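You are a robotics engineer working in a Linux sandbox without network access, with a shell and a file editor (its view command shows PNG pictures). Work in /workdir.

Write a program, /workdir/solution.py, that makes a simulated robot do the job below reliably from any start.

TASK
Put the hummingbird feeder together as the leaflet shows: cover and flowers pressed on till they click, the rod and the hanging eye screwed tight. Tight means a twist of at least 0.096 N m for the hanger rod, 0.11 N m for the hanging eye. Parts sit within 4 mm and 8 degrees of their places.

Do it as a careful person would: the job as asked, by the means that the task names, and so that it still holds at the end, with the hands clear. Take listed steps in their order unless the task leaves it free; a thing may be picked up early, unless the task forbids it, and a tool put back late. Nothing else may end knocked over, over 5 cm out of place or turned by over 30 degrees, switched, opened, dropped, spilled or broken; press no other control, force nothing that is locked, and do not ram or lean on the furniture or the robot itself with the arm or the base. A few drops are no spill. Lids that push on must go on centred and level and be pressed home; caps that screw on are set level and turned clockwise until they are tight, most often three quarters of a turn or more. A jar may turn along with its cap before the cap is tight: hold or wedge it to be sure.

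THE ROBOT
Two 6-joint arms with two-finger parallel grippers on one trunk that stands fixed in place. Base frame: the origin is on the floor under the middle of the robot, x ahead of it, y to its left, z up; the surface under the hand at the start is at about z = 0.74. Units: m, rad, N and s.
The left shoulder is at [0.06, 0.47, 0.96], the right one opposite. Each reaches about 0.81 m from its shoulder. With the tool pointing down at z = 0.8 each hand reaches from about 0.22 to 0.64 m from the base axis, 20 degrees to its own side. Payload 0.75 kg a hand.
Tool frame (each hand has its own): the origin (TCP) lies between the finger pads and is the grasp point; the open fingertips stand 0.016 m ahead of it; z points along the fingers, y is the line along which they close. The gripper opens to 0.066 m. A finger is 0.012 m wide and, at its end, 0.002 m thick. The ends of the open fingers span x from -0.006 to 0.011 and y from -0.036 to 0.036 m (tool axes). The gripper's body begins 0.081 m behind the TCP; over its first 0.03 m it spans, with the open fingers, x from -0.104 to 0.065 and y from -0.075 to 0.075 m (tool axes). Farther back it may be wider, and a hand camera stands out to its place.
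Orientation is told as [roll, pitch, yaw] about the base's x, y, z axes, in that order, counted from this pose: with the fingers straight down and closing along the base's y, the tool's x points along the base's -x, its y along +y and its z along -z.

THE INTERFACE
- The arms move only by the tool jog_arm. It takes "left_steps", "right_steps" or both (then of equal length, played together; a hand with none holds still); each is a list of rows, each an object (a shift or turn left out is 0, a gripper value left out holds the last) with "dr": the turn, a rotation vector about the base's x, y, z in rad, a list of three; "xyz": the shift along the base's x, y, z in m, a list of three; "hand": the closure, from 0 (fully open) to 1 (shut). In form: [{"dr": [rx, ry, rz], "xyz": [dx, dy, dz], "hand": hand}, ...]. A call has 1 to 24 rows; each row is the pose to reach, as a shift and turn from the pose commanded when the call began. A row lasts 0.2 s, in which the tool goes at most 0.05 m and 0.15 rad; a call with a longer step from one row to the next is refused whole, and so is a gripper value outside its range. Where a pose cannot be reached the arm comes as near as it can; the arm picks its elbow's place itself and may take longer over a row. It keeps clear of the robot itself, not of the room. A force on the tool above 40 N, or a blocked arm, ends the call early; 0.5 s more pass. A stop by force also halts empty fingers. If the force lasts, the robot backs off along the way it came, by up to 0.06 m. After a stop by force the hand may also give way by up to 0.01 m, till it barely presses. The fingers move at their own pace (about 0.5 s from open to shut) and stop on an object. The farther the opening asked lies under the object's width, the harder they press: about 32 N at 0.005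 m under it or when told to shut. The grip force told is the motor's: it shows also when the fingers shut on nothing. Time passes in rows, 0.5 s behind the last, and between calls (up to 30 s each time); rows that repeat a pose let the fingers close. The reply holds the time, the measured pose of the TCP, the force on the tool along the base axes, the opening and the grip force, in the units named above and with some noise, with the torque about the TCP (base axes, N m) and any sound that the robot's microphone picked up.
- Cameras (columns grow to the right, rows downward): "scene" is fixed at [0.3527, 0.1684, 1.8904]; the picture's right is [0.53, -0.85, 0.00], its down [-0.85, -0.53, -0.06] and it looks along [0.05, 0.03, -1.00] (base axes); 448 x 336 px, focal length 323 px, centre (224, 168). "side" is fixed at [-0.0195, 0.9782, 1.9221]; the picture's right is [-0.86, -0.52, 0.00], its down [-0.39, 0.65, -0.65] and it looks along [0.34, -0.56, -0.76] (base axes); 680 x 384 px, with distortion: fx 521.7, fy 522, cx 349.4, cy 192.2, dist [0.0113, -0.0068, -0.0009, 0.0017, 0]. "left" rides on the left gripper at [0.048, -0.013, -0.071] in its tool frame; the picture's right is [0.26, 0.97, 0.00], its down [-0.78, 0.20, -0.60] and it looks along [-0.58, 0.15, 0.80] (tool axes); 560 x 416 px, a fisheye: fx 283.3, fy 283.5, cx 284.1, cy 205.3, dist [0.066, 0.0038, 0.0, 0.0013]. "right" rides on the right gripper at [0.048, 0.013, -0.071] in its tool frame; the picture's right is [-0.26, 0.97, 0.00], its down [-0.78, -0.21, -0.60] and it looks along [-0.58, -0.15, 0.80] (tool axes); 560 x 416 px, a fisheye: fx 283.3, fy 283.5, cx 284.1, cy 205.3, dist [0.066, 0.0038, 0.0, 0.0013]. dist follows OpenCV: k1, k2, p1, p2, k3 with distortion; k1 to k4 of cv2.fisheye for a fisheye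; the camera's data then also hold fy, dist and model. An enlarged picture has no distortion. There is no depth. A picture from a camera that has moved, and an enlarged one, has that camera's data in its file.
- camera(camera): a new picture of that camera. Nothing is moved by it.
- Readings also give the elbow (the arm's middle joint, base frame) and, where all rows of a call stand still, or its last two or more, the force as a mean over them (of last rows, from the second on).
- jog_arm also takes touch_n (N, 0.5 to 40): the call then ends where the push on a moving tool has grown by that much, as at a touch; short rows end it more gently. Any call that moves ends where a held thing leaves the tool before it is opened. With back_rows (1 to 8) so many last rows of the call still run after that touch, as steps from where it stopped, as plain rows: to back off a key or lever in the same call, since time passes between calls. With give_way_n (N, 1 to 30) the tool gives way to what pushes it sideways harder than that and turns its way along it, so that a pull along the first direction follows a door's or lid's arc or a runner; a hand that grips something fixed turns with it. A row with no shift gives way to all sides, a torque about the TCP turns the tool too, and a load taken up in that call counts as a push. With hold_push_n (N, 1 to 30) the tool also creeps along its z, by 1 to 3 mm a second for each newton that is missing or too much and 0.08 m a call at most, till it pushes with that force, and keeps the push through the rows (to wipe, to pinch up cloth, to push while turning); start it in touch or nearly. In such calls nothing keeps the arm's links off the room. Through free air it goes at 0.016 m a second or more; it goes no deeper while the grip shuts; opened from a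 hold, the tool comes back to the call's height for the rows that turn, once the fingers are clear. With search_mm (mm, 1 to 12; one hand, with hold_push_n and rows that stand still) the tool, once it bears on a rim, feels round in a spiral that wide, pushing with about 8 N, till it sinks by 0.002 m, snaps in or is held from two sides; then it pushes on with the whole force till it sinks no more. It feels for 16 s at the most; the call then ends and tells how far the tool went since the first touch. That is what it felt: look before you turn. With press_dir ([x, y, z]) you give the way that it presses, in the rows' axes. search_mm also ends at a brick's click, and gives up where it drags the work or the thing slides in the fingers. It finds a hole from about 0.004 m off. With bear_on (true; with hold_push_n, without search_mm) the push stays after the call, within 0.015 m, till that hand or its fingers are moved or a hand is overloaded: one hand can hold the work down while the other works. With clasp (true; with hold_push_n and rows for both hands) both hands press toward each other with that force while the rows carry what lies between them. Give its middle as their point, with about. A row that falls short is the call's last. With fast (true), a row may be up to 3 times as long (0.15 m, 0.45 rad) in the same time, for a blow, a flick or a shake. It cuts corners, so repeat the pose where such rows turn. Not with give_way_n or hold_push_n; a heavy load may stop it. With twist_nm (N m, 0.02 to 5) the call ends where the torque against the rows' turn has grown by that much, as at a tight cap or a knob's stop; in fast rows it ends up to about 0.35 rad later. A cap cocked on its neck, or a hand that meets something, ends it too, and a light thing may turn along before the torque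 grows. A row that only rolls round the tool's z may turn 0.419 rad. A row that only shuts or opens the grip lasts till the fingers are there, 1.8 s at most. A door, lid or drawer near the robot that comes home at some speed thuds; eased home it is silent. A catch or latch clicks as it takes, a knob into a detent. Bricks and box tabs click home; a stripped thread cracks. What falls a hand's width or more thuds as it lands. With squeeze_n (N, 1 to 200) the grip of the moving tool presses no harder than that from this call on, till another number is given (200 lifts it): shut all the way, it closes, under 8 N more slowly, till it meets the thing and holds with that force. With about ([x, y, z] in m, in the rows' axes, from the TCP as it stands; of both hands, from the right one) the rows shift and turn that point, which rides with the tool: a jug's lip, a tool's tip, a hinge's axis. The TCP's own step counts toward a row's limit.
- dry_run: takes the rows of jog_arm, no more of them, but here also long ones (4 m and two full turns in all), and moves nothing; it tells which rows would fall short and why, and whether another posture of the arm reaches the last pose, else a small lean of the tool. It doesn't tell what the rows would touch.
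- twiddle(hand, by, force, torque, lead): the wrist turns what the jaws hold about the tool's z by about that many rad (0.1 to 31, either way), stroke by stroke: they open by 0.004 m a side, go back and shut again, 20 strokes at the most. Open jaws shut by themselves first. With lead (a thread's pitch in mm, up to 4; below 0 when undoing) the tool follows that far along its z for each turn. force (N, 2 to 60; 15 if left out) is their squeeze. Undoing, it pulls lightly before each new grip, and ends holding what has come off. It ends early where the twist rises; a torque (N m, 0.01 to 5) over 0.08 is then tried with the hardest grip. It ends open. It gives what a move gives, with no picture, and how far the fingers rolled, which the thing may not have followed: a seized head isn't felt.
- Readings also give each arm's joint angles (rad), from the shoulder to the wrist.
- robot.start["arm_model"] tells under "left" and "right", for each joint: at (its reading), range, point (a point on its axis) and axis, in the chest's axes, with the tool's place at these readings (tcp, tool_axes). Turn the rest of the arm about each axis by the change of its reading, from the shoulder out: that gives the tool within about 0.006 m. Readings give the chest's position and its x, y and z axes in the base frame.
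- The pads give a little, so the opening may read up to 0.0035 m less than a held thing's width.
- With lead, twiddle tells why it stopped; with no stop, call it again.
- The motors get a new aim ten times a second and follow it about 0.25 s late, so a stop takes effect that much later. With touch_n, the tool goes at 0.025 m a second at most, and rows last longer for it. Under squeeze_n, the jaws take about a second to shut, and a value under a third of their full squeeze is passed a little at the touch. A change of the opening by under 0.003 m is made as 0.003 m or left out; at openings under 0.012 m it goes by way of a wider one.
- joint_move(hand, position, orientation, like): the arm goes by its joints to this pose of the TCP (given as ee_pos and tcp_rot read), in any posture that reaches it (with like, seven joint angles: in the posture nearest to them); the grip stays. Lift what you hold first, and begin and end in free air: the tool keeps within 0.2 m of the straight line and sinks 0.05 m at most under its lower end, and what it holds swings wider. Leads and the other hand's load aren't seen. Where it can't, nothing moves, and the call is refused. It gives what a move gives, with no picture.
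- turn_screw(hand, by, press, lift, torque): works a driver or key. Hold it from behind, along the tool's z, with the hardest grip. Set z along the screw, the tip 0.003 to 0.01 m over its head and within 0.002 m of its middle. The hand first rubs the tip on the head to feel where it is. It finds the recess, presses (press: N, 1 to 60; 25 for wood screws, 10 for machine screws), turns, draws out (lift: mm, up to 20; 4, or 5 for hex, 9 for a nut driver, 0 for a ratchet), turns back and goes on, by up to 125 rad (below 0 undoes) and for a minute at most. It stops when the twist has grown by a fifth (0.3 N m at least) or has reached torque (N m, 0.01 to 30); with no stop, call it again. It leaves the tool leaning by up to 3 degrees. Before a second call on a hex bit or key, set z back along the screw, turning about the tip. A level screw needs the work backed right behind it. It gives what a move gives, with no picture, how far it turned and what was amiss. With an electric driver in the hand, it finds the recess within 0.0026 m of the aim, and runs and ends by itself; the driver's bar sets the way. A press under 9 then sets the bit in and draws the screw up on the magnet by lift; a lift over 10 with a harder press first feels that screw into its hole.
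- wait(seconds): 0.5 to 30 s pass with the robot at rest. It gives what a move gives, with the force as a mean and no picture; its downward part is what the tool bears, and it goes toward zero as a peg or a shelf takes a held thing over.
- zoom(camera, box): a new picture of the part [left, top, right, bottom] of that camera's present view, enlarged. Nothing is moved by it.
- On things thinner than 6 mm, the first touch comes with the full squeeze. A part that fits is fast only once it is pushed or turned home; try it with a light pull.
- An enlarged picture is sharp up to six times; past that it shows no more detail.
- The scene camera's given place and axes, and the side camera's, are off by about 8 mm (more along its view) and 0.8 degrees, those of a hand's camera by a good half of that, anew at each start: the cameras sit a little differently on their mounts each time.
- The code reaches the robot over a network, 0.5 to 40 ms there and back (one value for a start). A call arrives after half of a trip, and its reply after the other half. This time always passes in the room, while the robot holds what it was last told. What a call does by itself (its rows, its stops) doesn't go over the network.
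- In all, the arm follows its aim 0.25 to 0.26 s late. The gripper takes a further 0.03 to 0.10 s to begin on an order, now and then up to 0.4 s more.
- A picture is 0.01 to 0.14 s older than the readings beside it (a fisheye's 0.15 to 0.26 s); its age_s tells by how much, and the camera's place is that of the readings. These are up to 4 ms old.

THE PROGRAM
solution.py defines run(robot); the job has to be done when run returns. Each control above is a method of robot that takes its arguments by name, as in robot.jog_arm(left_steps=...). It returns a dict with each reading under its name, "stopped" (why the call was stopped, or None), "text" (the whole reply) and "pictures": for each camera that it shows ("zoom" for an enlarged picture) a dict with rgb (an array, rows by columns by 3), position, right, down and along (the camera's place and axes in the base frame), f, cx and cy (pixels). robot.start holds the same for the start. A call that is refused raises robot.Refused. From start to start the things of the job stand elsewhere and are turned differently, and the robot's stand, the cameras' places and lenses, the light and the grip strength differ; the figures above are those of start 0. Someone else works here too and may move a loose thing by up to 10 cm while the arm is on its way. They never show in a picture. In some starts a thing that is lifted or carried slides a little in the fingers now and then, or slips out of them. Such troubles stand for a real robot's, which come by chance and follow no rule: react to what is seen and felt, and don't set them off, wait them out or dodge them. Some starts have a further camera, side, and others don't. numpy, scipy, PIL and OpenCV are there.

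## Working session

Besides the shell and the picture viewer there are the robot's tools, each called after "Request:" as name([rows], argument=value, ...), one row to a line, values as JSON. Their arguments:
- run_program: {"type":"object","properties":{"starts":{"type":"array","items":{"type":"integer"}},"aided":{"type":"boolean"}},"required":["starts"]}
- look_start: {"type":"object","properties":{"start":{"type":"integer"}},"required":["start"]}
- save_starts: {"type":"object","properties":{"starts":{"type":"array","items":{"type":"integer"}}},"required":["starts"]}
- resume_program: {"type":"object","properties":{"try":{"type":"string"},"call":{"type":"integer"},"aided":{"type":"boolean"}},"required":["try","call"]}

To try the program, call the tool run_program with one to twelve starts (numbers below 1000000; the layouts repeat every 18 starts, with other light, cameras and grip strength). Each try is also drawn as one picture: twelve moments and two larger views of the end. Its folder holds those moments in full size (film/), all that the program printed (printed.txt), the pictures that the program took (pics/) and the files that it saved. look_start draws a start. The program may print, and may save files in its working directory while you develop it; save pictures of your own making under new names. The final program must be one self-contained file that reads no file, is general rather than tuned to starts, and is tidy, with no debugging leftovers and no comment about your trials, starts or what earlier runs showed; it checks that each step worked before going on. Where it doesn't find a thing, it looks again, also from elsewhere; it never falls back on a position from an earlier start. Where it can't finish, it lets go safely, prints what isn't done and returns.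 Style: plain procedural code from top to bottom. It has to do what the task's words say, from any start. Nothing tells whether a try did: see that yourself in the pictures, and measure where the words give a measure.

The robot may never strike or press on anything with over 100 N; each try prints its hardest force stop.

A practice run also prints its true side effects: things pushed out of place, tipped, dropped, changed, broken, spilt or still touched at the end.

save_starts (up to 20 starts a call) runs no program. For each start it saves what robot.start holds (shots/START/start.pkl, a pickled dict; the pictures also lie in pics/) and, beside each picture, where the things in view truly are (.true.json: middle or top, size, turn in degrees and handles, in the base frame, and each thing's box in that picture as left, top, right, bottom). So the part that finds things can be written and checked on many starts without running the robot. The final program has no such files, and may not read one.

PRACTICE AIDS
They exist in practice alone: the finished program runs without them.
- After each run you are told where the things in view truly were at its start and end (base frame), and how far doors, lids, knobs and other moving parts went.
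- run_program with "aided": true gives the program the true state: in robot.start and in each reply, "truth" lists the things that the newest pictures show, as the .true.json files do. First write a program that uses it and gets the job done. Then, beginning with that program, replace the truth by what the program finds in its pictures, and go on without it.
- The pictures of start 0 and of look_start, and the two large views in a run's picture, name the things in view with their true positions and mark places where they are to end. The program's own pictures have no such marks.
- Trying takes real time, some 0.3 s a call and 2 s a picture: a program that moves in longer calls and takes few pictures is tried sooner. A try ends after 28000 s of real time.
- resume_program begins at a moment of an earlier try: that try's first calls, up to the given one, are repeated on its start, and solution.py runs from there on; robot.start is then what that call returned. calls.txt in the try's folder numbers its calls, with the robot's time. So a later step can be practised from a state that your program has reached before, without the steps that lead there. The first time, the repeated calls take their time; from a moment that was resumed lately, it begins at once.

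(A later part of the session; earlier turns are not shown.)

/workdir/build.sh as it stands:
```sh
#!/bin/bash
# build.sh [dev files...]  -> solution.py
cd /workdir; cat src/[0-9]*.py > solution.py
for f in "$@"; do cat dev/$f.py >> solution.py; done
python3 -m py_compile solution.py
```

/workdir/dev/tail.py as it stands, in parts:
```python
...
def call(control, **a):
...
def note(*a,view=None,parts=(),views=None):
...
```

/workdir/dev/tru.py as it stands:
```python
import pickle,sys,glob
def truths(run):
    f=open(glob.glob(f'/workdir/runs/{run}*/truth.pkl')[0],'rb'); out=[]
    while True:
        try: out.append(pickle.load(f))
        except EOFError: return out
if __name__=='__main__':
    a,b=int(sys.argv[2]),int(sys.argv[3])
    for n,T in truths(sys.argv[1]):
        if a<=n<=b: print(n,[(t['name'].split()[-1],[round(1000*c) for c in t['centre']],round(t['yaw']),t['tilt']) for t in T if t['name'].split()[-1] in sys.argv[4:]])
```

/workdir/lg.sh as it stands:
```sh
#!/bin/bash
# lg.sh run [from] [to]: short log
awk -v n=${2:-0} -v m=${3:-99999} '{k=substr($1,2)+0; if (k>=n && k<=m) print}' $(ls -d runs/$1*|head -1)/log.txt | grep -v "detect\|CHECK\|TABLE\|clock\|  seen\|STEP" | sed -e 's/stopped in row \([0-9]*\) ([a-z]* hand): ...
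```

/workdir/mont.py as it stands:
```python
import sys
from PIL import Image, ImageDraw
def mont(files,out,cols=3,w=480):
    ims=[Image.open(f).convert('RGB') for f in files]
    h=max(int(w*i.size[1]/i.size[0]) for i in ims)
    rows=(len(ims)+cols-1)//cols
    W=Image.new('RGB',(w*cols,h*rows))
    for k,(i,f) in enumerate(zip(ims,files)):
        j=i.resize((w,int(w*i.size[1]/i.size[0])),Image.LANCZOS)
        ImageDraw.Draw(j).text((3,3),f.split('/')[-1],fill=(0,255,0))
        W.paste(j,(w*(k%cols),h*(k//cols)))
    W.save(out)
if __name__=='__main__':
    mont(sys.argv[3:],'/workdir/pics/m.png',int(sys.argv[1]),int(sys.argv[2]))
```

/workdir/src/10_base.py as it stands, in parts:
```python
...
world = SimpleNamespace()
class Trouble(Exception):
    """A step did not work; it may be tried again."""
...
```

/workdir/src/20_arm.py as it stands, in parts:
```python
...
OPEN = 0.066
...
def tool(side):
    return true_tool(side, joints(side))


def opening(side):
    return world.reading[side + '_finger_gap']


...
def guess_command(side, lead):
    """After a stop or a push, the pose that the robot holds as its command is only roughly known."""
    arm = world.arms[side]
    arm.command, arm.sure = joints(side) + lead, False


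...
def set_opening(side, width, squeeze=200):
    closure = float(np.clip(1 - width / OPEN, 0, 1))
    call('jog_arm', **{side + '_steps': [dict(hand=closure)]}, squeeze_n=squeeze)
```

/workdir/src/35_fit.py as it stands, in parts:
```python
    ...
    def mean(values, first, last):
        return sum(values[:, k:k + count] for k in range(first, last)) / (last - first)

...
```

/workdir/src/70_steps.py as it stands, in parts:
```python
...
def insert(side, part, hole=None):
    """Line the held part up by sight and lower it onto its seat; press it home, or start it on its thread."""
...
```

```bash
cd /workdir && cat > dev/inject.py <<'E'

# ---- development only: let go of parts on the way
_follow2=follow; INJ={}
def follow(side,path):
    load=world.arms[side].load
    if not INJ:
        INJ['rng']=rng=np.random.default_rng(int(abs(world.robot.start['pictures']['scene']['rgb'].astype(int).sum())+SALT))
        INJ['due']={k:int(rng.integers(6,42)) for k in rng.choice(DROPPED,NDROP,replace=False)}
        INJ['due']['flower']=int(rng.integers(6,200))
        print('PLANNED',{str(k):v for k,v in INJ['due'].items()})
    if load is None or load.kind not in INJ['due'] or load.seated: return _follow2(side,path)
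    left=INJ['due'][load.kind]
    if left>len(path):
        INJ['due'][load.kind]-=len(path); return _follow2(side,path)
    del INJ['due'][load.kind]
    _follow2(side,path[:max(1,left)])
    note('INJECT',load.kind,1000*tool(side)[:3,3]); print('INJECT',load.kind,(1000*tool(side)[:3,3]).round())
    set_opening(side,min(OPEN,opening(side)+.012)); call('wait',seconds=.5); set_opening(side,0)
    guess_command(side,0)
    raise Trouble('injected slip')
DROPPED=['bowl','ring','cover','rod','moat','eye']; NDROP=3; SALT=0
E
./build.sh tail full inject
```

```text
(no output)
```

Request:
run_program(starts=[36,37,39,40,42,43], aided=true)

```text
start 36: the program ran to its end; ended at 1789 s after 1170 calls; force stops 0; side effects: none; picture: runs/051_start36/film.png
truly, at the start (base frame, m): nectar bowl middle [0.559, 0.286, 0.757], turned -135.0 degrees; perch ring middle [0.45, 0.585, 0.751], turned -90.0 degrees; ant moat middle [0.693, -0.178, 0.752], turned 27.0 degrees; feeder cover middle [0.565, 0.023, 0.757], turned -94.0 degrees; feeding flower middle [0.364, 0.07, 0.754], turned -90.0 degrees; feeding flower middle [0.364, 0.008, 0.754], turned -90.0 degrees; feeding flower middle [0.364, -0.054, 0.754], turned -90.0 degrees; feeding flower middle [0.447, 0.099, 0.754], turned -168.0 degrees; feeding flower middle [0.55, 0.13, 0.75], turned 11.0 degrees; hanger rod middle [0.618, 0.606, 0.753], turned -180.0 degrees; hanging eye middle [0.422, -0.117, 0.765], turned -90.0 degrees; cream parts tray middle [0.482, -0.025, 0.747], turned -90.0 degrees; cream parts tray middle [0.49, 0.596, 0.747], turned -90.0 degrees; hummingbird feeder leaflet middle [0.814, 0.287, 0.873], turned -92.0 degrees
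truly, at the end (base frame, m): nectar bowl middle [0.37, 0.218, 0.757], turned -161.0 degrees; perch ring middle [0.37, 0.217, 0.759], turned -116.0 degrees; ant moat middle [0.371, 0.219, 0.88], turned 136.0 degrees; feeder cover middle [0.37, 0.218, 0.781], turned 172.0 degrees; feeding flower middle [0.413, 0.226, 0.781], turned -55.0 degrees; feeding flower middle [0.34, 0.186, 0.781], turned -139.0 degrees; feeding flower middle [0.33, 0.237, 0.781], turned 111.0 degrees; feeding flower middle [0.391, 0.179, 0.781], turned 40.0 degrees; feeding flower middle [0.376, 0.262, 0.781], turned -55.0 degrees; hanger rod middle [0.37, 0.218, 0.832], turned -147.0 degrees; hanging eye middle [0.37, 0.218, 0.913], turned 84.0 degrees; cream parts tray middle [0.49, 0.596, 0.747], turned -90.0 degrees
truly, parts that move: trash can lid turns from 0 (shut) to 94 (open) degrees: -0 at the start, -0 to -0 on the way, -0 at the end
PLANNED {'eye': 20, 'rod': 18, 'cover': 26, 'flower': 125}
INJECT cover [478. 128. 860.]
Trying to press the cover on: injected slip
Trying to press the cover on: the cover is not as it was
Trying to press the flowers in: the flower is not as it was
INJECT flower [429. 225. 814.]
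Trying to press the flowers in: injected slip
Trying to press the flowers in: the flower is not as it was
INJECT rod [602. 588. 888.]
Trying to screw the rod in: injected slip
INJECT eye [361.   2. 796.]
Trying to screw the eye on: injected slip
END tilts [] todo []

start 37: the program ran to its end; ended at 1617 s after 1044 calls; force stops 0; side effects: none; picture: runs/051_start37/film.png
truly, at the start (base frame, m): nectar bowl middle [0.545, 0.221, 0.757], turned -108.0 degrees; perch ring middle [0.493, 0.482, 0.751], turned -87.0 degrees; ant moat middle [0.659, -0.163, 0.756], turned -174.0 degrees; feeder cover middle [0.591, -0.023, 0.757], turned 106.0 degrees; feeding flower middle [0.396, -0.001, 0.754], turned -87.0 degrees; feeding flower middle [0.399, -0.062, 0.754], turned -87.0 degrees; feeding flower middle [0.402, -0.124, 0.754], turned -87.0 degrees; feeding flower middle [0.462, 0.095, 0.75], turned 177.0 degrees; feeding flower middle [0.479, -0.075, 0.754], turned 130.0 degrees; hanger rod middle [0.661, 0.511, 0.753], turned -177.0 degrees; hanging eye middle [0.463, -0.185, 0.765], turned -87.0 degrees; cream parts tray middle [0.519, -0.09, 0.747], turned -87.0 degrees
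truly, at the end (base frame, m): nectar bowl middle [0.43, 0.117, 0.757], turned 171.0 degrees; perch ring middle [0.428, 0.119, 0.759], turned 151.0 degrees; ant moat middle [0.43, 0.118, 0.88], turned 107.0 degrees; feeder cover middle [0.43, 0.117, 0.781], turned 152.0 degrees; feeding flower middle [0.399, 0.149, 0.781], turned -150.0 degrees; feeding flower middle [0.451, 0.156, 0.781], turned 9.0 degrees; feeding flower middle [0.39, 0.098, 0.781], turned 67.0 degrees; feeding flower middle [0.436, 0.074, 0.781], turned -135.0 degrees; feeding flower middle [0.473, 0.11, 0.781], turned -124.0 degrees; hanger rod middle [0.43, 0.117, 0.832], turned 168.0 degrees; hanging eye middle [0.43, 0.117, 0.913], turned 17.0 degrees
truly, parts that move: trash can lid turns from 0 (shut) to 94 (open) degrees: -0 at the start, -0 to -0 on the way, -0 at the end
PLANNED {'rod': 19, 'eye': 32, 'moat': 20, 'flower': 80}
INJECT flower [475. 118. 803.]
Trying to press the flowers in: injected slip
INJECT rod [643. 490. 907.]
Trying to screw the rod in: injected slip
INJECT moat [459. -49. 805.]
Trying to put the moat on: injected slip
INJECT eye [380. -10. 765.]
Trying to screw the eye on: injected slip
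Trying to screw the eye on: the feeder is not where it was
END tilts [] todo []

start 39: the program ran to its end; ended at 1769 s after 1163 calls; force stops 0; side effects: none; picture: runs/051_start39/film.png
truly, at the start (base frame, m): nectar bowl middle [0.455, 0.247, 0.757], turned -6.0 degrees; perch ring middle [0.432, 0.519, 0.751], turned -85.0 degrees; ant moat middle [0.588, -0.133, 0.756], turned 172.0 degrees; feeder cover middle [0.548, 0.003, 0.757], turned -43.0 degrees; feeding flower middle [0.347, 0.002, 0.754], turned -82.0 degrees; feeding flower middle [0.355, -0.059, 0.754], turned -82.0 degrees; feeding flower middle [0.363, -0.121, 0.754], turned -82.0 degrees; feeding flower middle [0.404, 0.039, 0.754], turned -38.0 degrees; feeding flower middle [0.407, -0.02, 0.754], turned 30.0 degrees; hanger rod middle [0.598, 0.554, 0.753], turned -175.0 degrees; hanging eye middle [0.429, -0.175, 0.765], turned -82.0 degrees; cream parts tray middle [0.477, -0.076, 0.747], turned -82.0 degrees
truly, at the end (base frame, m): nectar bowl middle [0.398, 0.148, 0.757], turned -29.0 degrees; perch ring middle [0.396, 0.149, 0.759], turned 151.0 degrees; ant moat middle [0.398, 0.148, 0.88], turned 174.0 degrees; feeder cover middle [0.398, 0.148, 0.781], turned 152.0 degrees; feeding flower middle [0.441, 0.141, 0.781], turned -74.0 degrees; feeding flower middle [0.418, 0.188, 0.781], turned -112.0 degrees; feeding flower middle [0.367, 0.18, 0.781], turned -75.0 degrees; feeding flower middle [0.404, 0.105, 0.781], turned -41.0 degrees; feeding flower middle [0.358, 0.129, 0.781], turned -53.0 degrees; hanger rod middle [0.398, 0.148, 0.832], turned 136.0 degrees; hanging eye middle [0.479, 0.469, 0.751], turned -64.0 degrees; cream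 parts tray middle [0.471, 0.534, 0.747], turned -85.0 degrees
PLANNED {'rod': 25, 'moat': 39, 'eye': 34, 'flower': 107}
INJECT flower [407. -21. 785.]
Trying to press the flowers in: injected slip
INJECT rod [542. 384. 868.]
Trying to screw the rod in: injected slip
INJECT moat [349.  -8. 764.]
Trying to put the moat on: injected slip
INJECT eye [341.   1. 772.]
Trying to screw the eye on: injected slip
Trying to screw the eye on: the eye is not as it was
Trying to screw the eye on: the left hand cannot bring the eye to its place
Trying to screw the eye on: the eye is not as it was
Trying to screw the eye on: the left hand cannot bring the eye to its place
Trying to screw the eye on: the eye is not as it was
Trying to screw the eye on: the left hand cannot bring the eye to its place
Trying to screw the eye on: the eye is not as it was
Trying to screw the eye on: the eye is not as it was
Giving up: could not screw the eye on. Not done: screw the eye on
END tilts [('eye', 105)] todo ['eye']

start 40: the program ran to its end; ended at 1675 s after 1097 calls; force stops 0; side effects: none; picture: runs/051_start40/film.png
truly, at the start (base frame, m): nectar bowl middle [0.495, 0.288, 0.757], turned 81.0 degrees; perch ring middle [0.462, 0.536, 0.751], turned -89.0 degrees; ant moat middle [0.592, -0.116, 0.756], turned 17.0 degrees; feeder cover middle [0.538, 0.022, 0.757], turned 134.0 degrees; feeding flower middle [0.34, 0.036, 0.754], turned -86.0 degrees; feeding flower middle [0.343, -0.026, 0.754], turned -86.0 degrees; feeding flower middle [0.347, -0.088, 0.754], turned -86.0 degrees; feeding flower middle [0.403, 0.046, 0.754], turned 50.0 degrees; feeding flower middle [0.395, 0.131, 0.75], turned 94.0 degrees; hanger rod middle [0.63, 0.56,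 0.753], turned -179.0 degrees; hanging eye middle [0.409, -0.147, 0.765], turned -86.0 degrees; cream parts tray middle [0.463, -0.052, 0.747], turned -86.0 degrees
truly, at the end (base frame, m): nectar bowl middle [0.369, 0.179, 0.757], turned 53.0 degrees; perch ring middle [0.369, 0.181, 0.759], turned 158.0 degrees; ant moat middle [0.369, 0.18, 0.88], turned 17.0 degrees; feeder cover middle [0.369, 0.179, 0.781], turned -70.0 degrees; feeding flower middle [0.412, 0.167, 0.781], turned -69.0 degrees; feeding flower middle [0.328, 0.165, 0.781], turned -165.0 degrees; feeding flower middle [0.342, 0.214, 0.781], turned 134.0 degrees; feeding flower middle [0.371, 0.135, 0.781], turned 48.0 degrees; feeding flower middle [0.394, 0.216, 0.781], turned 146.0 degrees; hanger rod middle [0.369, 0.179, 0.832], turned 171.0 degrees; hanging eye middle [0.369, 0.179, 0.913], turned 80.0 degrees; cream parts tray middle [0.502, 0.548, 0.747], turned -89.0 degrees
truly, parts that move: trash can lid turns from 0 (shut) to 94 (open) degrees: -0 at the start, -0 to -0 on the way, -0 at the end
PLANNED {'cover': 19, 'eye': 35, 'ring': 7, 'flower': 194}
INJECT ring [538. 481. 816.]
Trying to put the ring on: injected slip
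Trying to press the cover on: the left arm was stopped: stopped in row 1 (left hand): the held thing left the tool; the commanded pose is now the measured one
INJECT cover [529.  28. 825.]
Trying to press the cover on: injected slip
Trying to press the cover on: the cover is not as it was
INJECT flower [345. -87. 775.]
Trying to press the flowers in: injected slip
INJECT eye [362.   0. 776.]
Trying to screw the eye on: injected slip
END tilts [] todo []

start 42: the program ran to its end; ended at 1855 s after 1192 calls; force stops 0; side effects: none; picture: runs/051_start42/film.png
truly, at the start (base frame, m): nectar bowl middle [0.492, 0.148, 0.757], turned -17.0 degrees; perch ring middle [0.484, 0.414, 0.751], turned -97.0 degrees; ant moat middle [0.637, -0.236, 0.756], turned -46.0 degrees; feeder cover middle [0.593, -0.106, 0.757], turned 109.0 degrees; feeding flower middle [0.407, -0.05, 0.754], turned -85.0 degrees; feeding flower middle [0.413, -0.112, 0.754], turned -85.0 degrees; feeding flower middle [0.419, -0.173, 0.754], turned -85.0 degrees; feeding flower middle [0.61, 0.056, 0.75], turned 160.0 degrees; feeding flower middle [0.533, 0.026, 0.75], turned 64.0 degrees; hanger rod middle [0.654, 0.414, 0.753], turned 173.0 degrees; hanging eye middle [0.483, -0.231, 0.765], turned -85.0 degrees; cream parts tray middle [0.534, -0.133, 0.747], turned -85.0 degrees; cream parts tray middle [0.525, 0.42, 0.747], turned -97.0 degrees
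truly, at the end (base frame, m): nectar bowl middle [0.445, 0.117, 0.757], turned -39.0 degrees; perch ring middle [0.443, 0.118, 0.759], turned -148.0 degrees; ant moat middle [0.445, 0.118, 0.88], turned -10.0 degrees; feeder cover middle [0.445, 0.117, 0.781], turned 153.0 degrees; feeding flower middle [0.451, 0.074, 0.781], turned -98.0 degrees; feeding flower middle [0.413, 0.148, 0.781], turned 139.0 degrees; feeding flower middle [0.465, 0.156, 0.781], turned -112.0 degrees; feeding flower middle [0.405, 0.097, 0.781], turned -113.0 degrees; feeding flower middle [0.488, 0.11, 0.781], turned 94.0 degrees; hanger rod middle [0.445, 0.117, 0.832], turned 129.0 degrees; hanging eye middle [0.445, 0.117, 0.913], turned 83.0 degrees
PLANNED {'rod': 21, 'moat': 9, 'bowl': 41, 'flower': 103}
INJECT flower [469.  85. 808.]
Trying to press the flowers in: injected slip
INJECT rod [579. 314. 865.]
Trying to screw the rod in: injected slip
Trying to screw the rod in: the rod is not to be seen in the fingers
INJECT moat [ 638. -238.  805.]
Trying to put the moat on: injected slip
END tilts [] todo []

start 43: the program ran to its end; ended at 1784 s after 1122 calls; force stops 0; side effects: none; picture: runs/051_start43/film.png
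truly, at the start (base frame, m): nectar bowl middle [0.527, 0.176, 0.757], turned 28.0 degrees; perch ring middle [0.447, 0.478, 0.751], turned -98.0 degrees; ant moat middle [0.548, -0.207, 0.756], turned -96.0 degrees; feeder cover middle [0.555, -0.071, 0.757], turned -23.0 degrees; feeding flower middle [0.367, -0.045, 0.754], turned -86.0 degrees; feeding flower middle [0.371, -0.107, 0.754], turned -86.0 degrees; feeding flower middle [0.374, -0.169, 0.754], turned -86.0 degrees; feeding flower middle [0.417, -0.158, 0.754], turned 6.0 degrees; feeding flower middle [0.401, 0.02, 0.75], turned 8.0 degrees; hanger rod middle [0.616, 0.477, 0.753], turned 172.0 degrees; hanging eye middle [0.436, -0.228, 0.765], turned -86.0 degrees; cream parts tray middle [0.49, -0.133, 0.747], turned -86.0 degrees
truly, at the end (base frame, m): nectar bowl middle [0.393, 0.081, 0.757], turned -3.0 degrees; perch ring middle [0.392, 0.081, 0.759], turned 142.0 degrees; ant moat middle [0.394, 0.081, 0.88], turned 9.0 degrees; feeder cover middle [0.393, 0.081, 0.781], turned -13.0 degrees; feeding flower middle [0.383, 0.039, 0.781], turned -123.0 degrees; feeding flower middle [0.349, 0.078, 0.781], turned 55.0 degrees; feeding flower middle [0.427, 0.11, 0.781], turned 84.0 degrees; feeding flower middle [0.376, 0.122, 0.781], turned 165.0 degrees; feeding flower middle [0.431, 0.058, 0.781], turned 47.0 degrees; hanger rod middle [0.393, 0.081, 0.832], turned -153.0 degrees; hanging eye middle [0.393, 0.081, 0.913], turned -104.0 degrees
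PLANNED {'bowl': 18, 'cover': 38, 'ring': 11, 'flower': 151}
INJECT bowl [381.  89. 807.]
Trying to stand the bowl in a free place: injected slip
INJECT ring [508. 389. 824.]
Trying to put the ring on: injected slip
INJECT cover [382.  87. 799.]
Trying to press the cover on: injected slip
Trying to press the flowers in: the flower is not as it was
INJECT flower [351. -48. 776.]
Trying to press the flowers in: injected slip
END tilts [] todo []
```

```bash
cd /workdir && n=$(grep "INJECT eye" runs/051_start39/log.txt | sed 's/^\[\([0-9]*\).*/\1/'); W=135 ./lg.sh 051_start39 $n $((n+135)) | grep -v "feeder shift" | head -60; python3 dev/tru.py 051_start39 $n $((n+135)) eye | grep -v "\[\]" | awk '{k=$0; sub(/^[0-9]* /,"",k); if(k!=p)print; p=k}'
```

```text
[879] INJECT eye [340.8 0.74 772.39]
[882] TROUBLE screw the eye on injected slip
[896] PLAN eye 0.5 left None
[896] TAKE eye left 0.0 [368.83 -3.7 765. ] upright
[902] locate eye 0.07 0.07 [2.21 1.6 0. ] [ 0.01 -0. 7.5 ]
[902] TROUBLE screw the eye on the eye is not as it was
[927] best_pose eye [(-0.28), (-0.34), (-0.38)] [393.6 141.57 913.22] 2
[948] best_pose eye [(0.72), (0.72), (0.72), (0.72), (0.72), (0.71)] [381.35 -9.38 750.79] 102
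[948] PLAN eye inf ((0.43), 'left', array([0.45, 0.55]))
[948] TAKE eye left None [381.35 -9.38 750.79] lying
[957] locate eye 0.77 0.77 [-0.52 0.36 0.45] [-0.93 1.93 0.74]
[960] lower 14.1 [ 0.52 -0.01 0.2 ] [0.4, -0.7, 2.6]
[961] lower 6.3 [-0.93 0.53 -1.84] [-2.9, 5.6, 4.2]
[963] grip [-0.49 -0.34 -1.29] 0.0169 0.02937872178475862
[970] locate eye -0.3 0.4 [ 7.23 4.43 12.25] [-20.89 22.41 5.27]
[970] TROUBLE screw the eye on the left hand cannot bring the eye to its place
[976] locate eye 0.33 0.33 [-0.5 -0.53 -0.53] [ 0.12 -0.04 0.53]
[977] lower 19.4 [-0.43 -0.52 0.5 ] [-0.6, 0.8, 2.7]
[978] lower 11.9 [1.55 1.03 0.88] [-7.6, -0.5, 2.9]
[979] lower 4.7 [2.09 0.76 0.88] [2.3, 0.1, 2.2]
[984] locate eye -0.1 -0.1 [-0.38 2.47 -1.05] [ 4.27 -3.28 -9.15]
[984] TROUBLE screw the eye on the eye is not as it was
[1007] best_pose eye [(-0.3), (-0.31), (-0.32)] [401.19 141.29 915.06] 7
889 [('eye', [380, -7, 751], -119, 105)]
970 [('eye', [482, 570, 772], -49, 99)]
976 [('eye', [489, 474, 775], -62, 100)]
984 [('eye', [490, 478, 751], -59, 105)]
```

```bash
cd /workdir && W=125 ./lg.sh 051_start39 1008 1170 | grep -v "feeder shift\|lower" | head -14; echo; n=$(grep "INJECT eye" runs/051_start37/log.txt | sed 's/^\[\([0-9]*\).*/\1/'); W=125 ./lg.sh 051_start37 $n 2000 | grep -v "feeder shift\|lower" | sed -n '1,60p' | cut -c1-105
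```

```text
[1025] best_pose eye [(0.78), (0.77), (0.76), (0.76), (0.76), (0.76)] [488.25 477.16 749.28] 102
[1025] PLAN eye inf ((0.41), 'left', array([0.46, 0.55]))
[1025] TAKE eye left None [488.25 477.16 749.28] lying
[1029] locate eye 0.76 0.76 [-0.42 0.55 0.51] [ 0.58 1.95 -0.99]
[1034] grip [0.29 0.46 0.32] 0.0169 0.02938613550359472
[1040] locate eye -0.26 0.42 [ 7.14 5.24 12.1 ] [-22.33 22.37 3.66]
[1040] TROUBLE screw the eye on the left hand cannot bring the eye to its place
[1046] locate eye 0.35 0.81 [ 1.11 2.44 -14.69] [ 11.29 -34.03 -2.42]
[1056] locate eye 0.01 0.57 [ -5.4 0.29 -17.68] [ 3.48 -30.87 2.56]
[1066] PLAN eye 0.55 left None
[1066] TAKE eye left 0.0 [468.68 468.57 765. ] upright
[1070] locate eye -0.13 -0.13 [ 1.25 -2.13 0. ] [ -0.04 0.06 -17.39]
[1070] TROUBLE screw the eye on the eye is not as it was
[1093] best_pose eye [(-0.32), (-0.35), (-0.38)] [402.06 142.62 917.26] 7

[857] INJECT eye [379.58 -10.25 765.37]
[860] TROUBLE screw the eye on injected slip
[864] locate eye 0.48 0.48 [-0.02 -0.36 1.83] [-1.25 -1.5 -0.59]
[872] locate eye 0.62 0.62 [ 1.13 -0.26 0. ] [-0.28 0.01 -1.28]
[884] PLAN eye 0.55 left None
[884] TAKE eye left 0.0 [385.71 -4.8 765. ] upright
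[890] locate eye 0.63 0.63 [-0.63 0.38 0. ] [-0.12 0.13 -0.28]
[895] grip [ 0.67 -1.52 -0.34] 0.0172 0.0176
[897] locate eye 0.46 0.46 [-0.22 0.15 0.43] [ 0.03 0.54 -0.71]
[903] locate eye 0.26 0.26 [ 0.33 -0.12 -0.06] [-0.68 -0.23 0.48]
[905] locate cover 0.52 0.52 [ 0.27 -0.63 -0.07] [ 0.39 0.43 -0. ]
[905] miss [ 0.19 1.7 17.67] 0.1720706733302936
[908] roll 3.0 0.41 [428.14 122.42 914.79] 0.017 [-6.5, 6.6, 0.7] 0.0172
[909] roll 1.79 2.2 [427.14 122.83 914.47] 0.025 [-5.3, 5.2, 2.4] 0.0172
[909] STROKE False 3.338640871069224
[910] press 1 {} [ 0.1 -0.1 -0.1] None [-3.8, 3.0, 4.8] []
[912] locate cover 0.5 0.5 [ 0.8 -2.35 0.07] [-0.31 0.26 0. ]
[915] pull [-1.56 1.31 4.55] 0.52 [-2.29 2.45 5.36]
[916] z [-1.45 -2.69 4.59] True
[926] locate cover 0.57 0.57 [-1.26 -1.55 0.05] [ 0.67 -0.35 -0. ]
[928] regrip [-0.17 -0.52 -2.43] 0.0169 [425.25 123.43]
[929] roll 3.0 2.08 [427.01 123.22 911.19] 0.047 [7.4, -5.1, 15.3] 0.0169
[929] STROKE False 2.8608248664345193
[930] press 1 {} [-1.94 0.88 0.3 ] None [-7.0, 8.7, -1.5] []
[937] locate cover 0.53 0.53 [-2.31 0.27 0.11] [ 0.71 -0.25 0. ]
[939] regrip [ 0.58 -0.17 -1.16] 0.0169 [422.93 123.71]
[940] roll 3.0 1.93 [424.37 124.55 912.11] 0.053 [-2.8, 2.8, 7.9] 0.0169
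[940] STROKE False 2.3845636421558227
[941] press 1 {} [-0.48 0.43 0.03] None [-5.4, 4.6, 2.4] []
[948] locate cover 0.55 0.55 [-0.34 0.22 0.21] [ 0.76 -0.31 -0. ]
[950] regrip [ 0.71 -1.92 0.94] 0.0172 [422.59 123.93]
[951] roll 3.0 1.78 [425.62 123.19 912.91] 0.062 [2.8, 0.5, 7.0] 0.0172
[952] roll 0.42 2.2 [425.8 122.68 912.68] 0.01 [-1.7, 3.1, 4.7] 0.0169
[952] STROKE False 1.8400074410737413
[953] press 1 {} [-0.19 0.11 0.02] None [-2.3, 2.3, 3.8] []
[960] locate cover 0.49 0.49 [ 1.4 -1.76 0.23] [ 0.47 -0.33 -0. ]
[963] regrip [ 1.11 -0.26 0.27] 0.0172 [423.99 122.17]
[964] roll 3.0 2.06 [425.03 122.12 911.76] -0.02 [-2.5, 2.4, 8.2] 0.0169
[964] STROKE False 1.3620475545367696
[965] press 1 {} [-0.18 0.22 0.03] None [-4.2, 3.0, 4.8] []
[972] locate cover 0.51 0.51 [ 0.43 -0.25 0.43] [ 0.67 -0.36 -0.01]
[976] regrip [-0.96 -0.27 -2.14] 0.0169 [424.42 121.93]
[977] roll 3.0 1.91 [425.78 122.42 909.65] 0.002 [-4.5, 5.3, 1.2] 0.0169
[977] STROKE False 0.8850619726655545
[978] press 1 {} [ 0.02 0. -0.07] None [-3.0, 3.1, 4.3] []
[985] locate cover 0.47 0.47 [-0.8 -0.84 0.46] [ 0.69 -0.23 -0. ]
[988] regrip [0.98 0.02 0.23] 0.0169 [423.62 121.08]
[989] roll 3.0 1.76 [424.45 121.65 910.53] 0.069 [0.5, 0.0, 7.2] 0.0169
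[990] roll 0.44 2.2 [424.45 121.45 910.42] 0.034 [4.2, -2.4, 11.8] 0.0169
[990] STROKE False 0.33840414912193467
[991] press 1 {} [-0.1 0.12 0.02] None [-1.1, 1.4, 3.2] []
[998] locate cover 0.5 0.5 [-0.15 0.16 0.34] [ 0.56 -0.28 0. ]
[1000] regrip [-1.51 -0.48 -0.75] 0.0165 [423.48 121.24]
[1001] roll 3.0 1.93 [424.32 122.15 907.85] -0.01 [-1.5, 2.7, 2.6] 0.0088 TWIST []
[1002] roll 0.08 2.0 [424.93 121.48 907.5 ] -0.017 [8.1, -7.7, 10.7] 0.0
[1003] roll 0.08 2.08 [424.99 121.14 907.32] 0.083 [8.5, -8.6, 12.0] 0.0
[1003] STROKE False -0.1418115223615519
[1004] press 1 {} [-2.12 2.3 0.02] None [-1.6, 2.0, 1.4] []
[1011] locate cover -0.07 -0.07 [ 2.18 9.91 -0.52] [-0.14 0.08 0. ]
[1011] TROUBLE screw the eye on the feeder is not where it was
```

```bash
cd /workdir && python3 dev/tru.py 051_start37 900 1030 eye | grep -v "\[\]" | head -14; W=125 ./lg.sh 051_start37 1012 2000 | grep -v "lower" | cut -c1-105 | head -20; cat > dev/p20.py <<'E'
import sys,glob,re,numpy as np
sys.path.insert(0,'/workdir/dev')
from tru import truths
# error of the believed feeder place at each regrip
for d in sorted(sum([glob.glob(f'/workdir/runs/{r}*') for r in sys.argv[1:]],[])):
    T=truths(d.split('/')[-1]); out={'rod':[], 'eye':[]}
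    for l in open(d+'/log.txt'):
        w=l.split()
        if w[1:2]==['STEP']: kind=w[2]
        if w[1:2]==['regrip']:
            n=int(w[0][1:-1]); v=[float(x) for x in re.findall(r'-?\d+\.?\d*(?:e-?\d+)?',l[l.index('regrip'):])]
            c=[t['centre'] for m,ts in T if m<=n for t in ts if t['name'].endswith('cover')][-1]
            out[kind].append((v[4]-1000*c[0],v[5]-1000*c[1],1000*v[3]))
    print(d[-11:],*[f'{k} n={len(a)} mean {np.mean(a,0)[:2].round(1)} sd {np.std(a,0)[:2].round(1)} gap {np.min(a,0)[2]:.1f}-{np.max(a,0)[2]:.1f} |' for k,a in out.items() if a])
E
python3 dev/p20.py 050 051
```

```text
903 [('eye', [432, 131, 930], 102, 1)]
905 [('eye', [432, 131, 930], 102, 1)]
912 [('eye', [433, 127, 916], -174, 0)]
915 [('eye', [431, 128, 921], -173, 1)]
926 [('eye', [431, 128, 916], -174, 0)]
937 [('eye', [429, 128, 916], 14, 0)]
948 [('eye', [428, 128, 915], -157, 0)]
960 [('eye', [429, 126, 915], 6, 0)]
972 [('eye', [430, 126, 914], -166, 0)]
985 [('eye', [429, 126, 914], 22, 0)]
998 [('eye', [429, 126, 913], -176, 0)]
1011 [('eye', [453, 108, 922], 26, 11)]
1017 [('eye', [431, 116, 913], 26, 0)]
1018 [('eye', [431, 116, 913], 26, 0)]
[1024] feeder shift [ 1.39 -8.81 0. ]
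[1030] locate cover 0.47 0.47 [ 1.14 -0.75 0.32] [0.17 0.16 0. ]
[1033] regrip [ 0.07 0.4 -1.94] 0.0165 [426. 111.68]
[1034] roll 3.0 -0.77 [426.17 111.78 908.86] -0.112 [-2.6, 2.8, -0.4] 0.0156 TWIST []
[1035] roll 0.08 -0.72 [426.33 111.73 908.49] 0.239 [6.5, -6.4, 12.3] 0.0158
[1036] roll 0.08 -0.65 [426.3 111.81 908.33] 0.261 [6.8, -5.4, 13.4] 0.0158
[1036] STROKE True -0.20951153605771894
[1037] press 1 {} [-1.55 1.46 0.17] None [-3.3, 3.8, -0.2] []
050_start20 rod n=8 mean [-2.2 -2.6] sd [0.4 0.4] gap 16.9-16.9 | eye n=7 mean [-2.2 -2.4] sd [0.3 0.2] gap 15.7-16.7 |
050_start28 rod n=8 mean [ 5.4 -7.4] sd [0.3 0.3] gap 16.8-17.0 | eye n=7 mean [ 5.5 -7.5] sd [0.3 0.2] gap 16.8-17.0 |
050_start32 rod n=8 mean [-1.5 -0.6] sd [0.3 0.3] gap 16.8-16.8 | eye n=7 mean [-1.2  0. ] sd [0.2 0.3] gap 15.6-16.6 |
050_start33 rod n=8 mean [2.4 0.1] sd [0.2 0.3] gap 16.8-16.8 | eye n=7 mean [2.1 0.1] sd [0.4 0.3] gap 15.8-16.8 |
050_start34 rod n=9 mean [ 2.1 -2.1] sd [0.3 0.3] gap 16.6-16.9 | eye n=7 mean [ 2.  -1.5] sd [0.2 0.2] gap 16.4-16.6 |
050_start35 rod n=8 mean [0.6 3.1] sd [0.3 0.2] gap 16.8-16.8 | eye n=7 mean [0.6 3.7] sd [0.2 0.3] gap 15.7-16.8 |
051_start36 rod n=8 mean [-0.2 -0.1] sd [0.2 0.4] gap 17.0-17.0 | eye n=7 mean [-0.5  0. ] sd [0.3 0.3] gap 15.9-17.0 |
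051_start37 rod n=8 mean [-5.5 -4.6] sd [0.3 0.3] gap 16.7-16.9 | eye n=8 mean [-5.5 -4.5] sd [0.3 0.4] gap 16.5-17.2 |
051_start39 rod n=9 mean [-0.1 -2.2] sd [0.3 0.2] gap 16.7-16.9 |
051_start40 rod n=9 mean [-2.1 -2.6] sd [0.1 0.2] gap 16.8-16.8 | eye n=7 mean [-1.9 -2.5] sd [0.3 0.3] gap 15.6-16.8 |
051_start42 rod n=9 mean [ 1.  -0.1] sd [0.3 0.3] gap 16.8-16.8 | eye n=7 mean [1.2 0.2] sd [0.5 0.5] gap 15.6-16.8 |
051_start43 rod n=9 mean [-3.1 -1. ] sd [0.3 0.3] gap 16.8-16.8 | eye n=7 mean [-3.1 -0.6] sd [0.2 0.3] gap 15.5-16.8 |
```

```bash
cd /workdir && n=$(grep "INJECT rod" runs/051_start42/log.txt | sed 's/^\[\([0-9]*\).*/\1/'); W=125 ./lg.sh 051_start42 $n $((n+110)) | grep -v "feeder shift\|lower" | head -16; f=$(grep -B1 "rod is not to be" runs/051_start42/log.txt | head -1 | awk '{print $NF}'); echo $f; python3 dev/tru.py 051_start42 $n $((n+70)) rod | grep -v "\[\]" | awk '{k=$0; sub(/^[0-9]* /,"",k); if(k!=p)print; p=k}'; python3 mont.py 2 500 runs/051_start42/$f.jpg runs/051_start39/v0970*.jpg
```

```text
[687] INJECT rod [579.17 313.88 865. ]
[690] TROUBLE screw the rod in injected slip
[702] PLAN rod 3.42 left False
[702] TAKE rod left -50 [576.64 278.3 752.98] lying
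[707] locate rod 0.44 0.44 [-0.41 -6.72 -0.04] [-0.03 0.01 -2.25]
[712] grip [ 0.76 -0.62 -1.76] 0.0168 0.018000000000000002
[718] locate rod -0.11 -0.11 [-0.23 0.86 -0.24] [0.52 0.96 0.79]
[718] TROUBLE screw the rod in the rod is not to be seen in the fingers
[725] locate rod -0.22 -0.22 [0.25 1.38 0.39] [-1.16 0.27 -1.72]
[733] locate rod 0.83 0.83 [-4.6 0.8 -0.03] [-0.01 -0.02 1.34]
[743] PLAN rod 3.05 left False
[743] TAKE rod left -45 [476.63 472.21 752.97] lying
[747] locate rod 0.82 0.82 [ 0.39 -0.49 0.03] [0.01 0.02 0.19]
[752] grip [ 0.53 0.13 -0.83] 0.0168 0.018000000000000002
[759] locate rod 0.42 0.42 [-0.34 -0.6 -0.47] [ 0.3 -0.18 0.1 ]
[761] locate cover 0.59 0.59 [-0.38 -0.44 0.08] [0.05 0.01 0. ]
v0718_67
695 [('rod', [573, 279, 758], 171, 83)]
718 [('rod', [453, 123, 866], 146, 7)]
725 [('rod', [475, 471, 775], -111, 82)]
733 [('rod', [473, 472, 753], -112, 90)]
```

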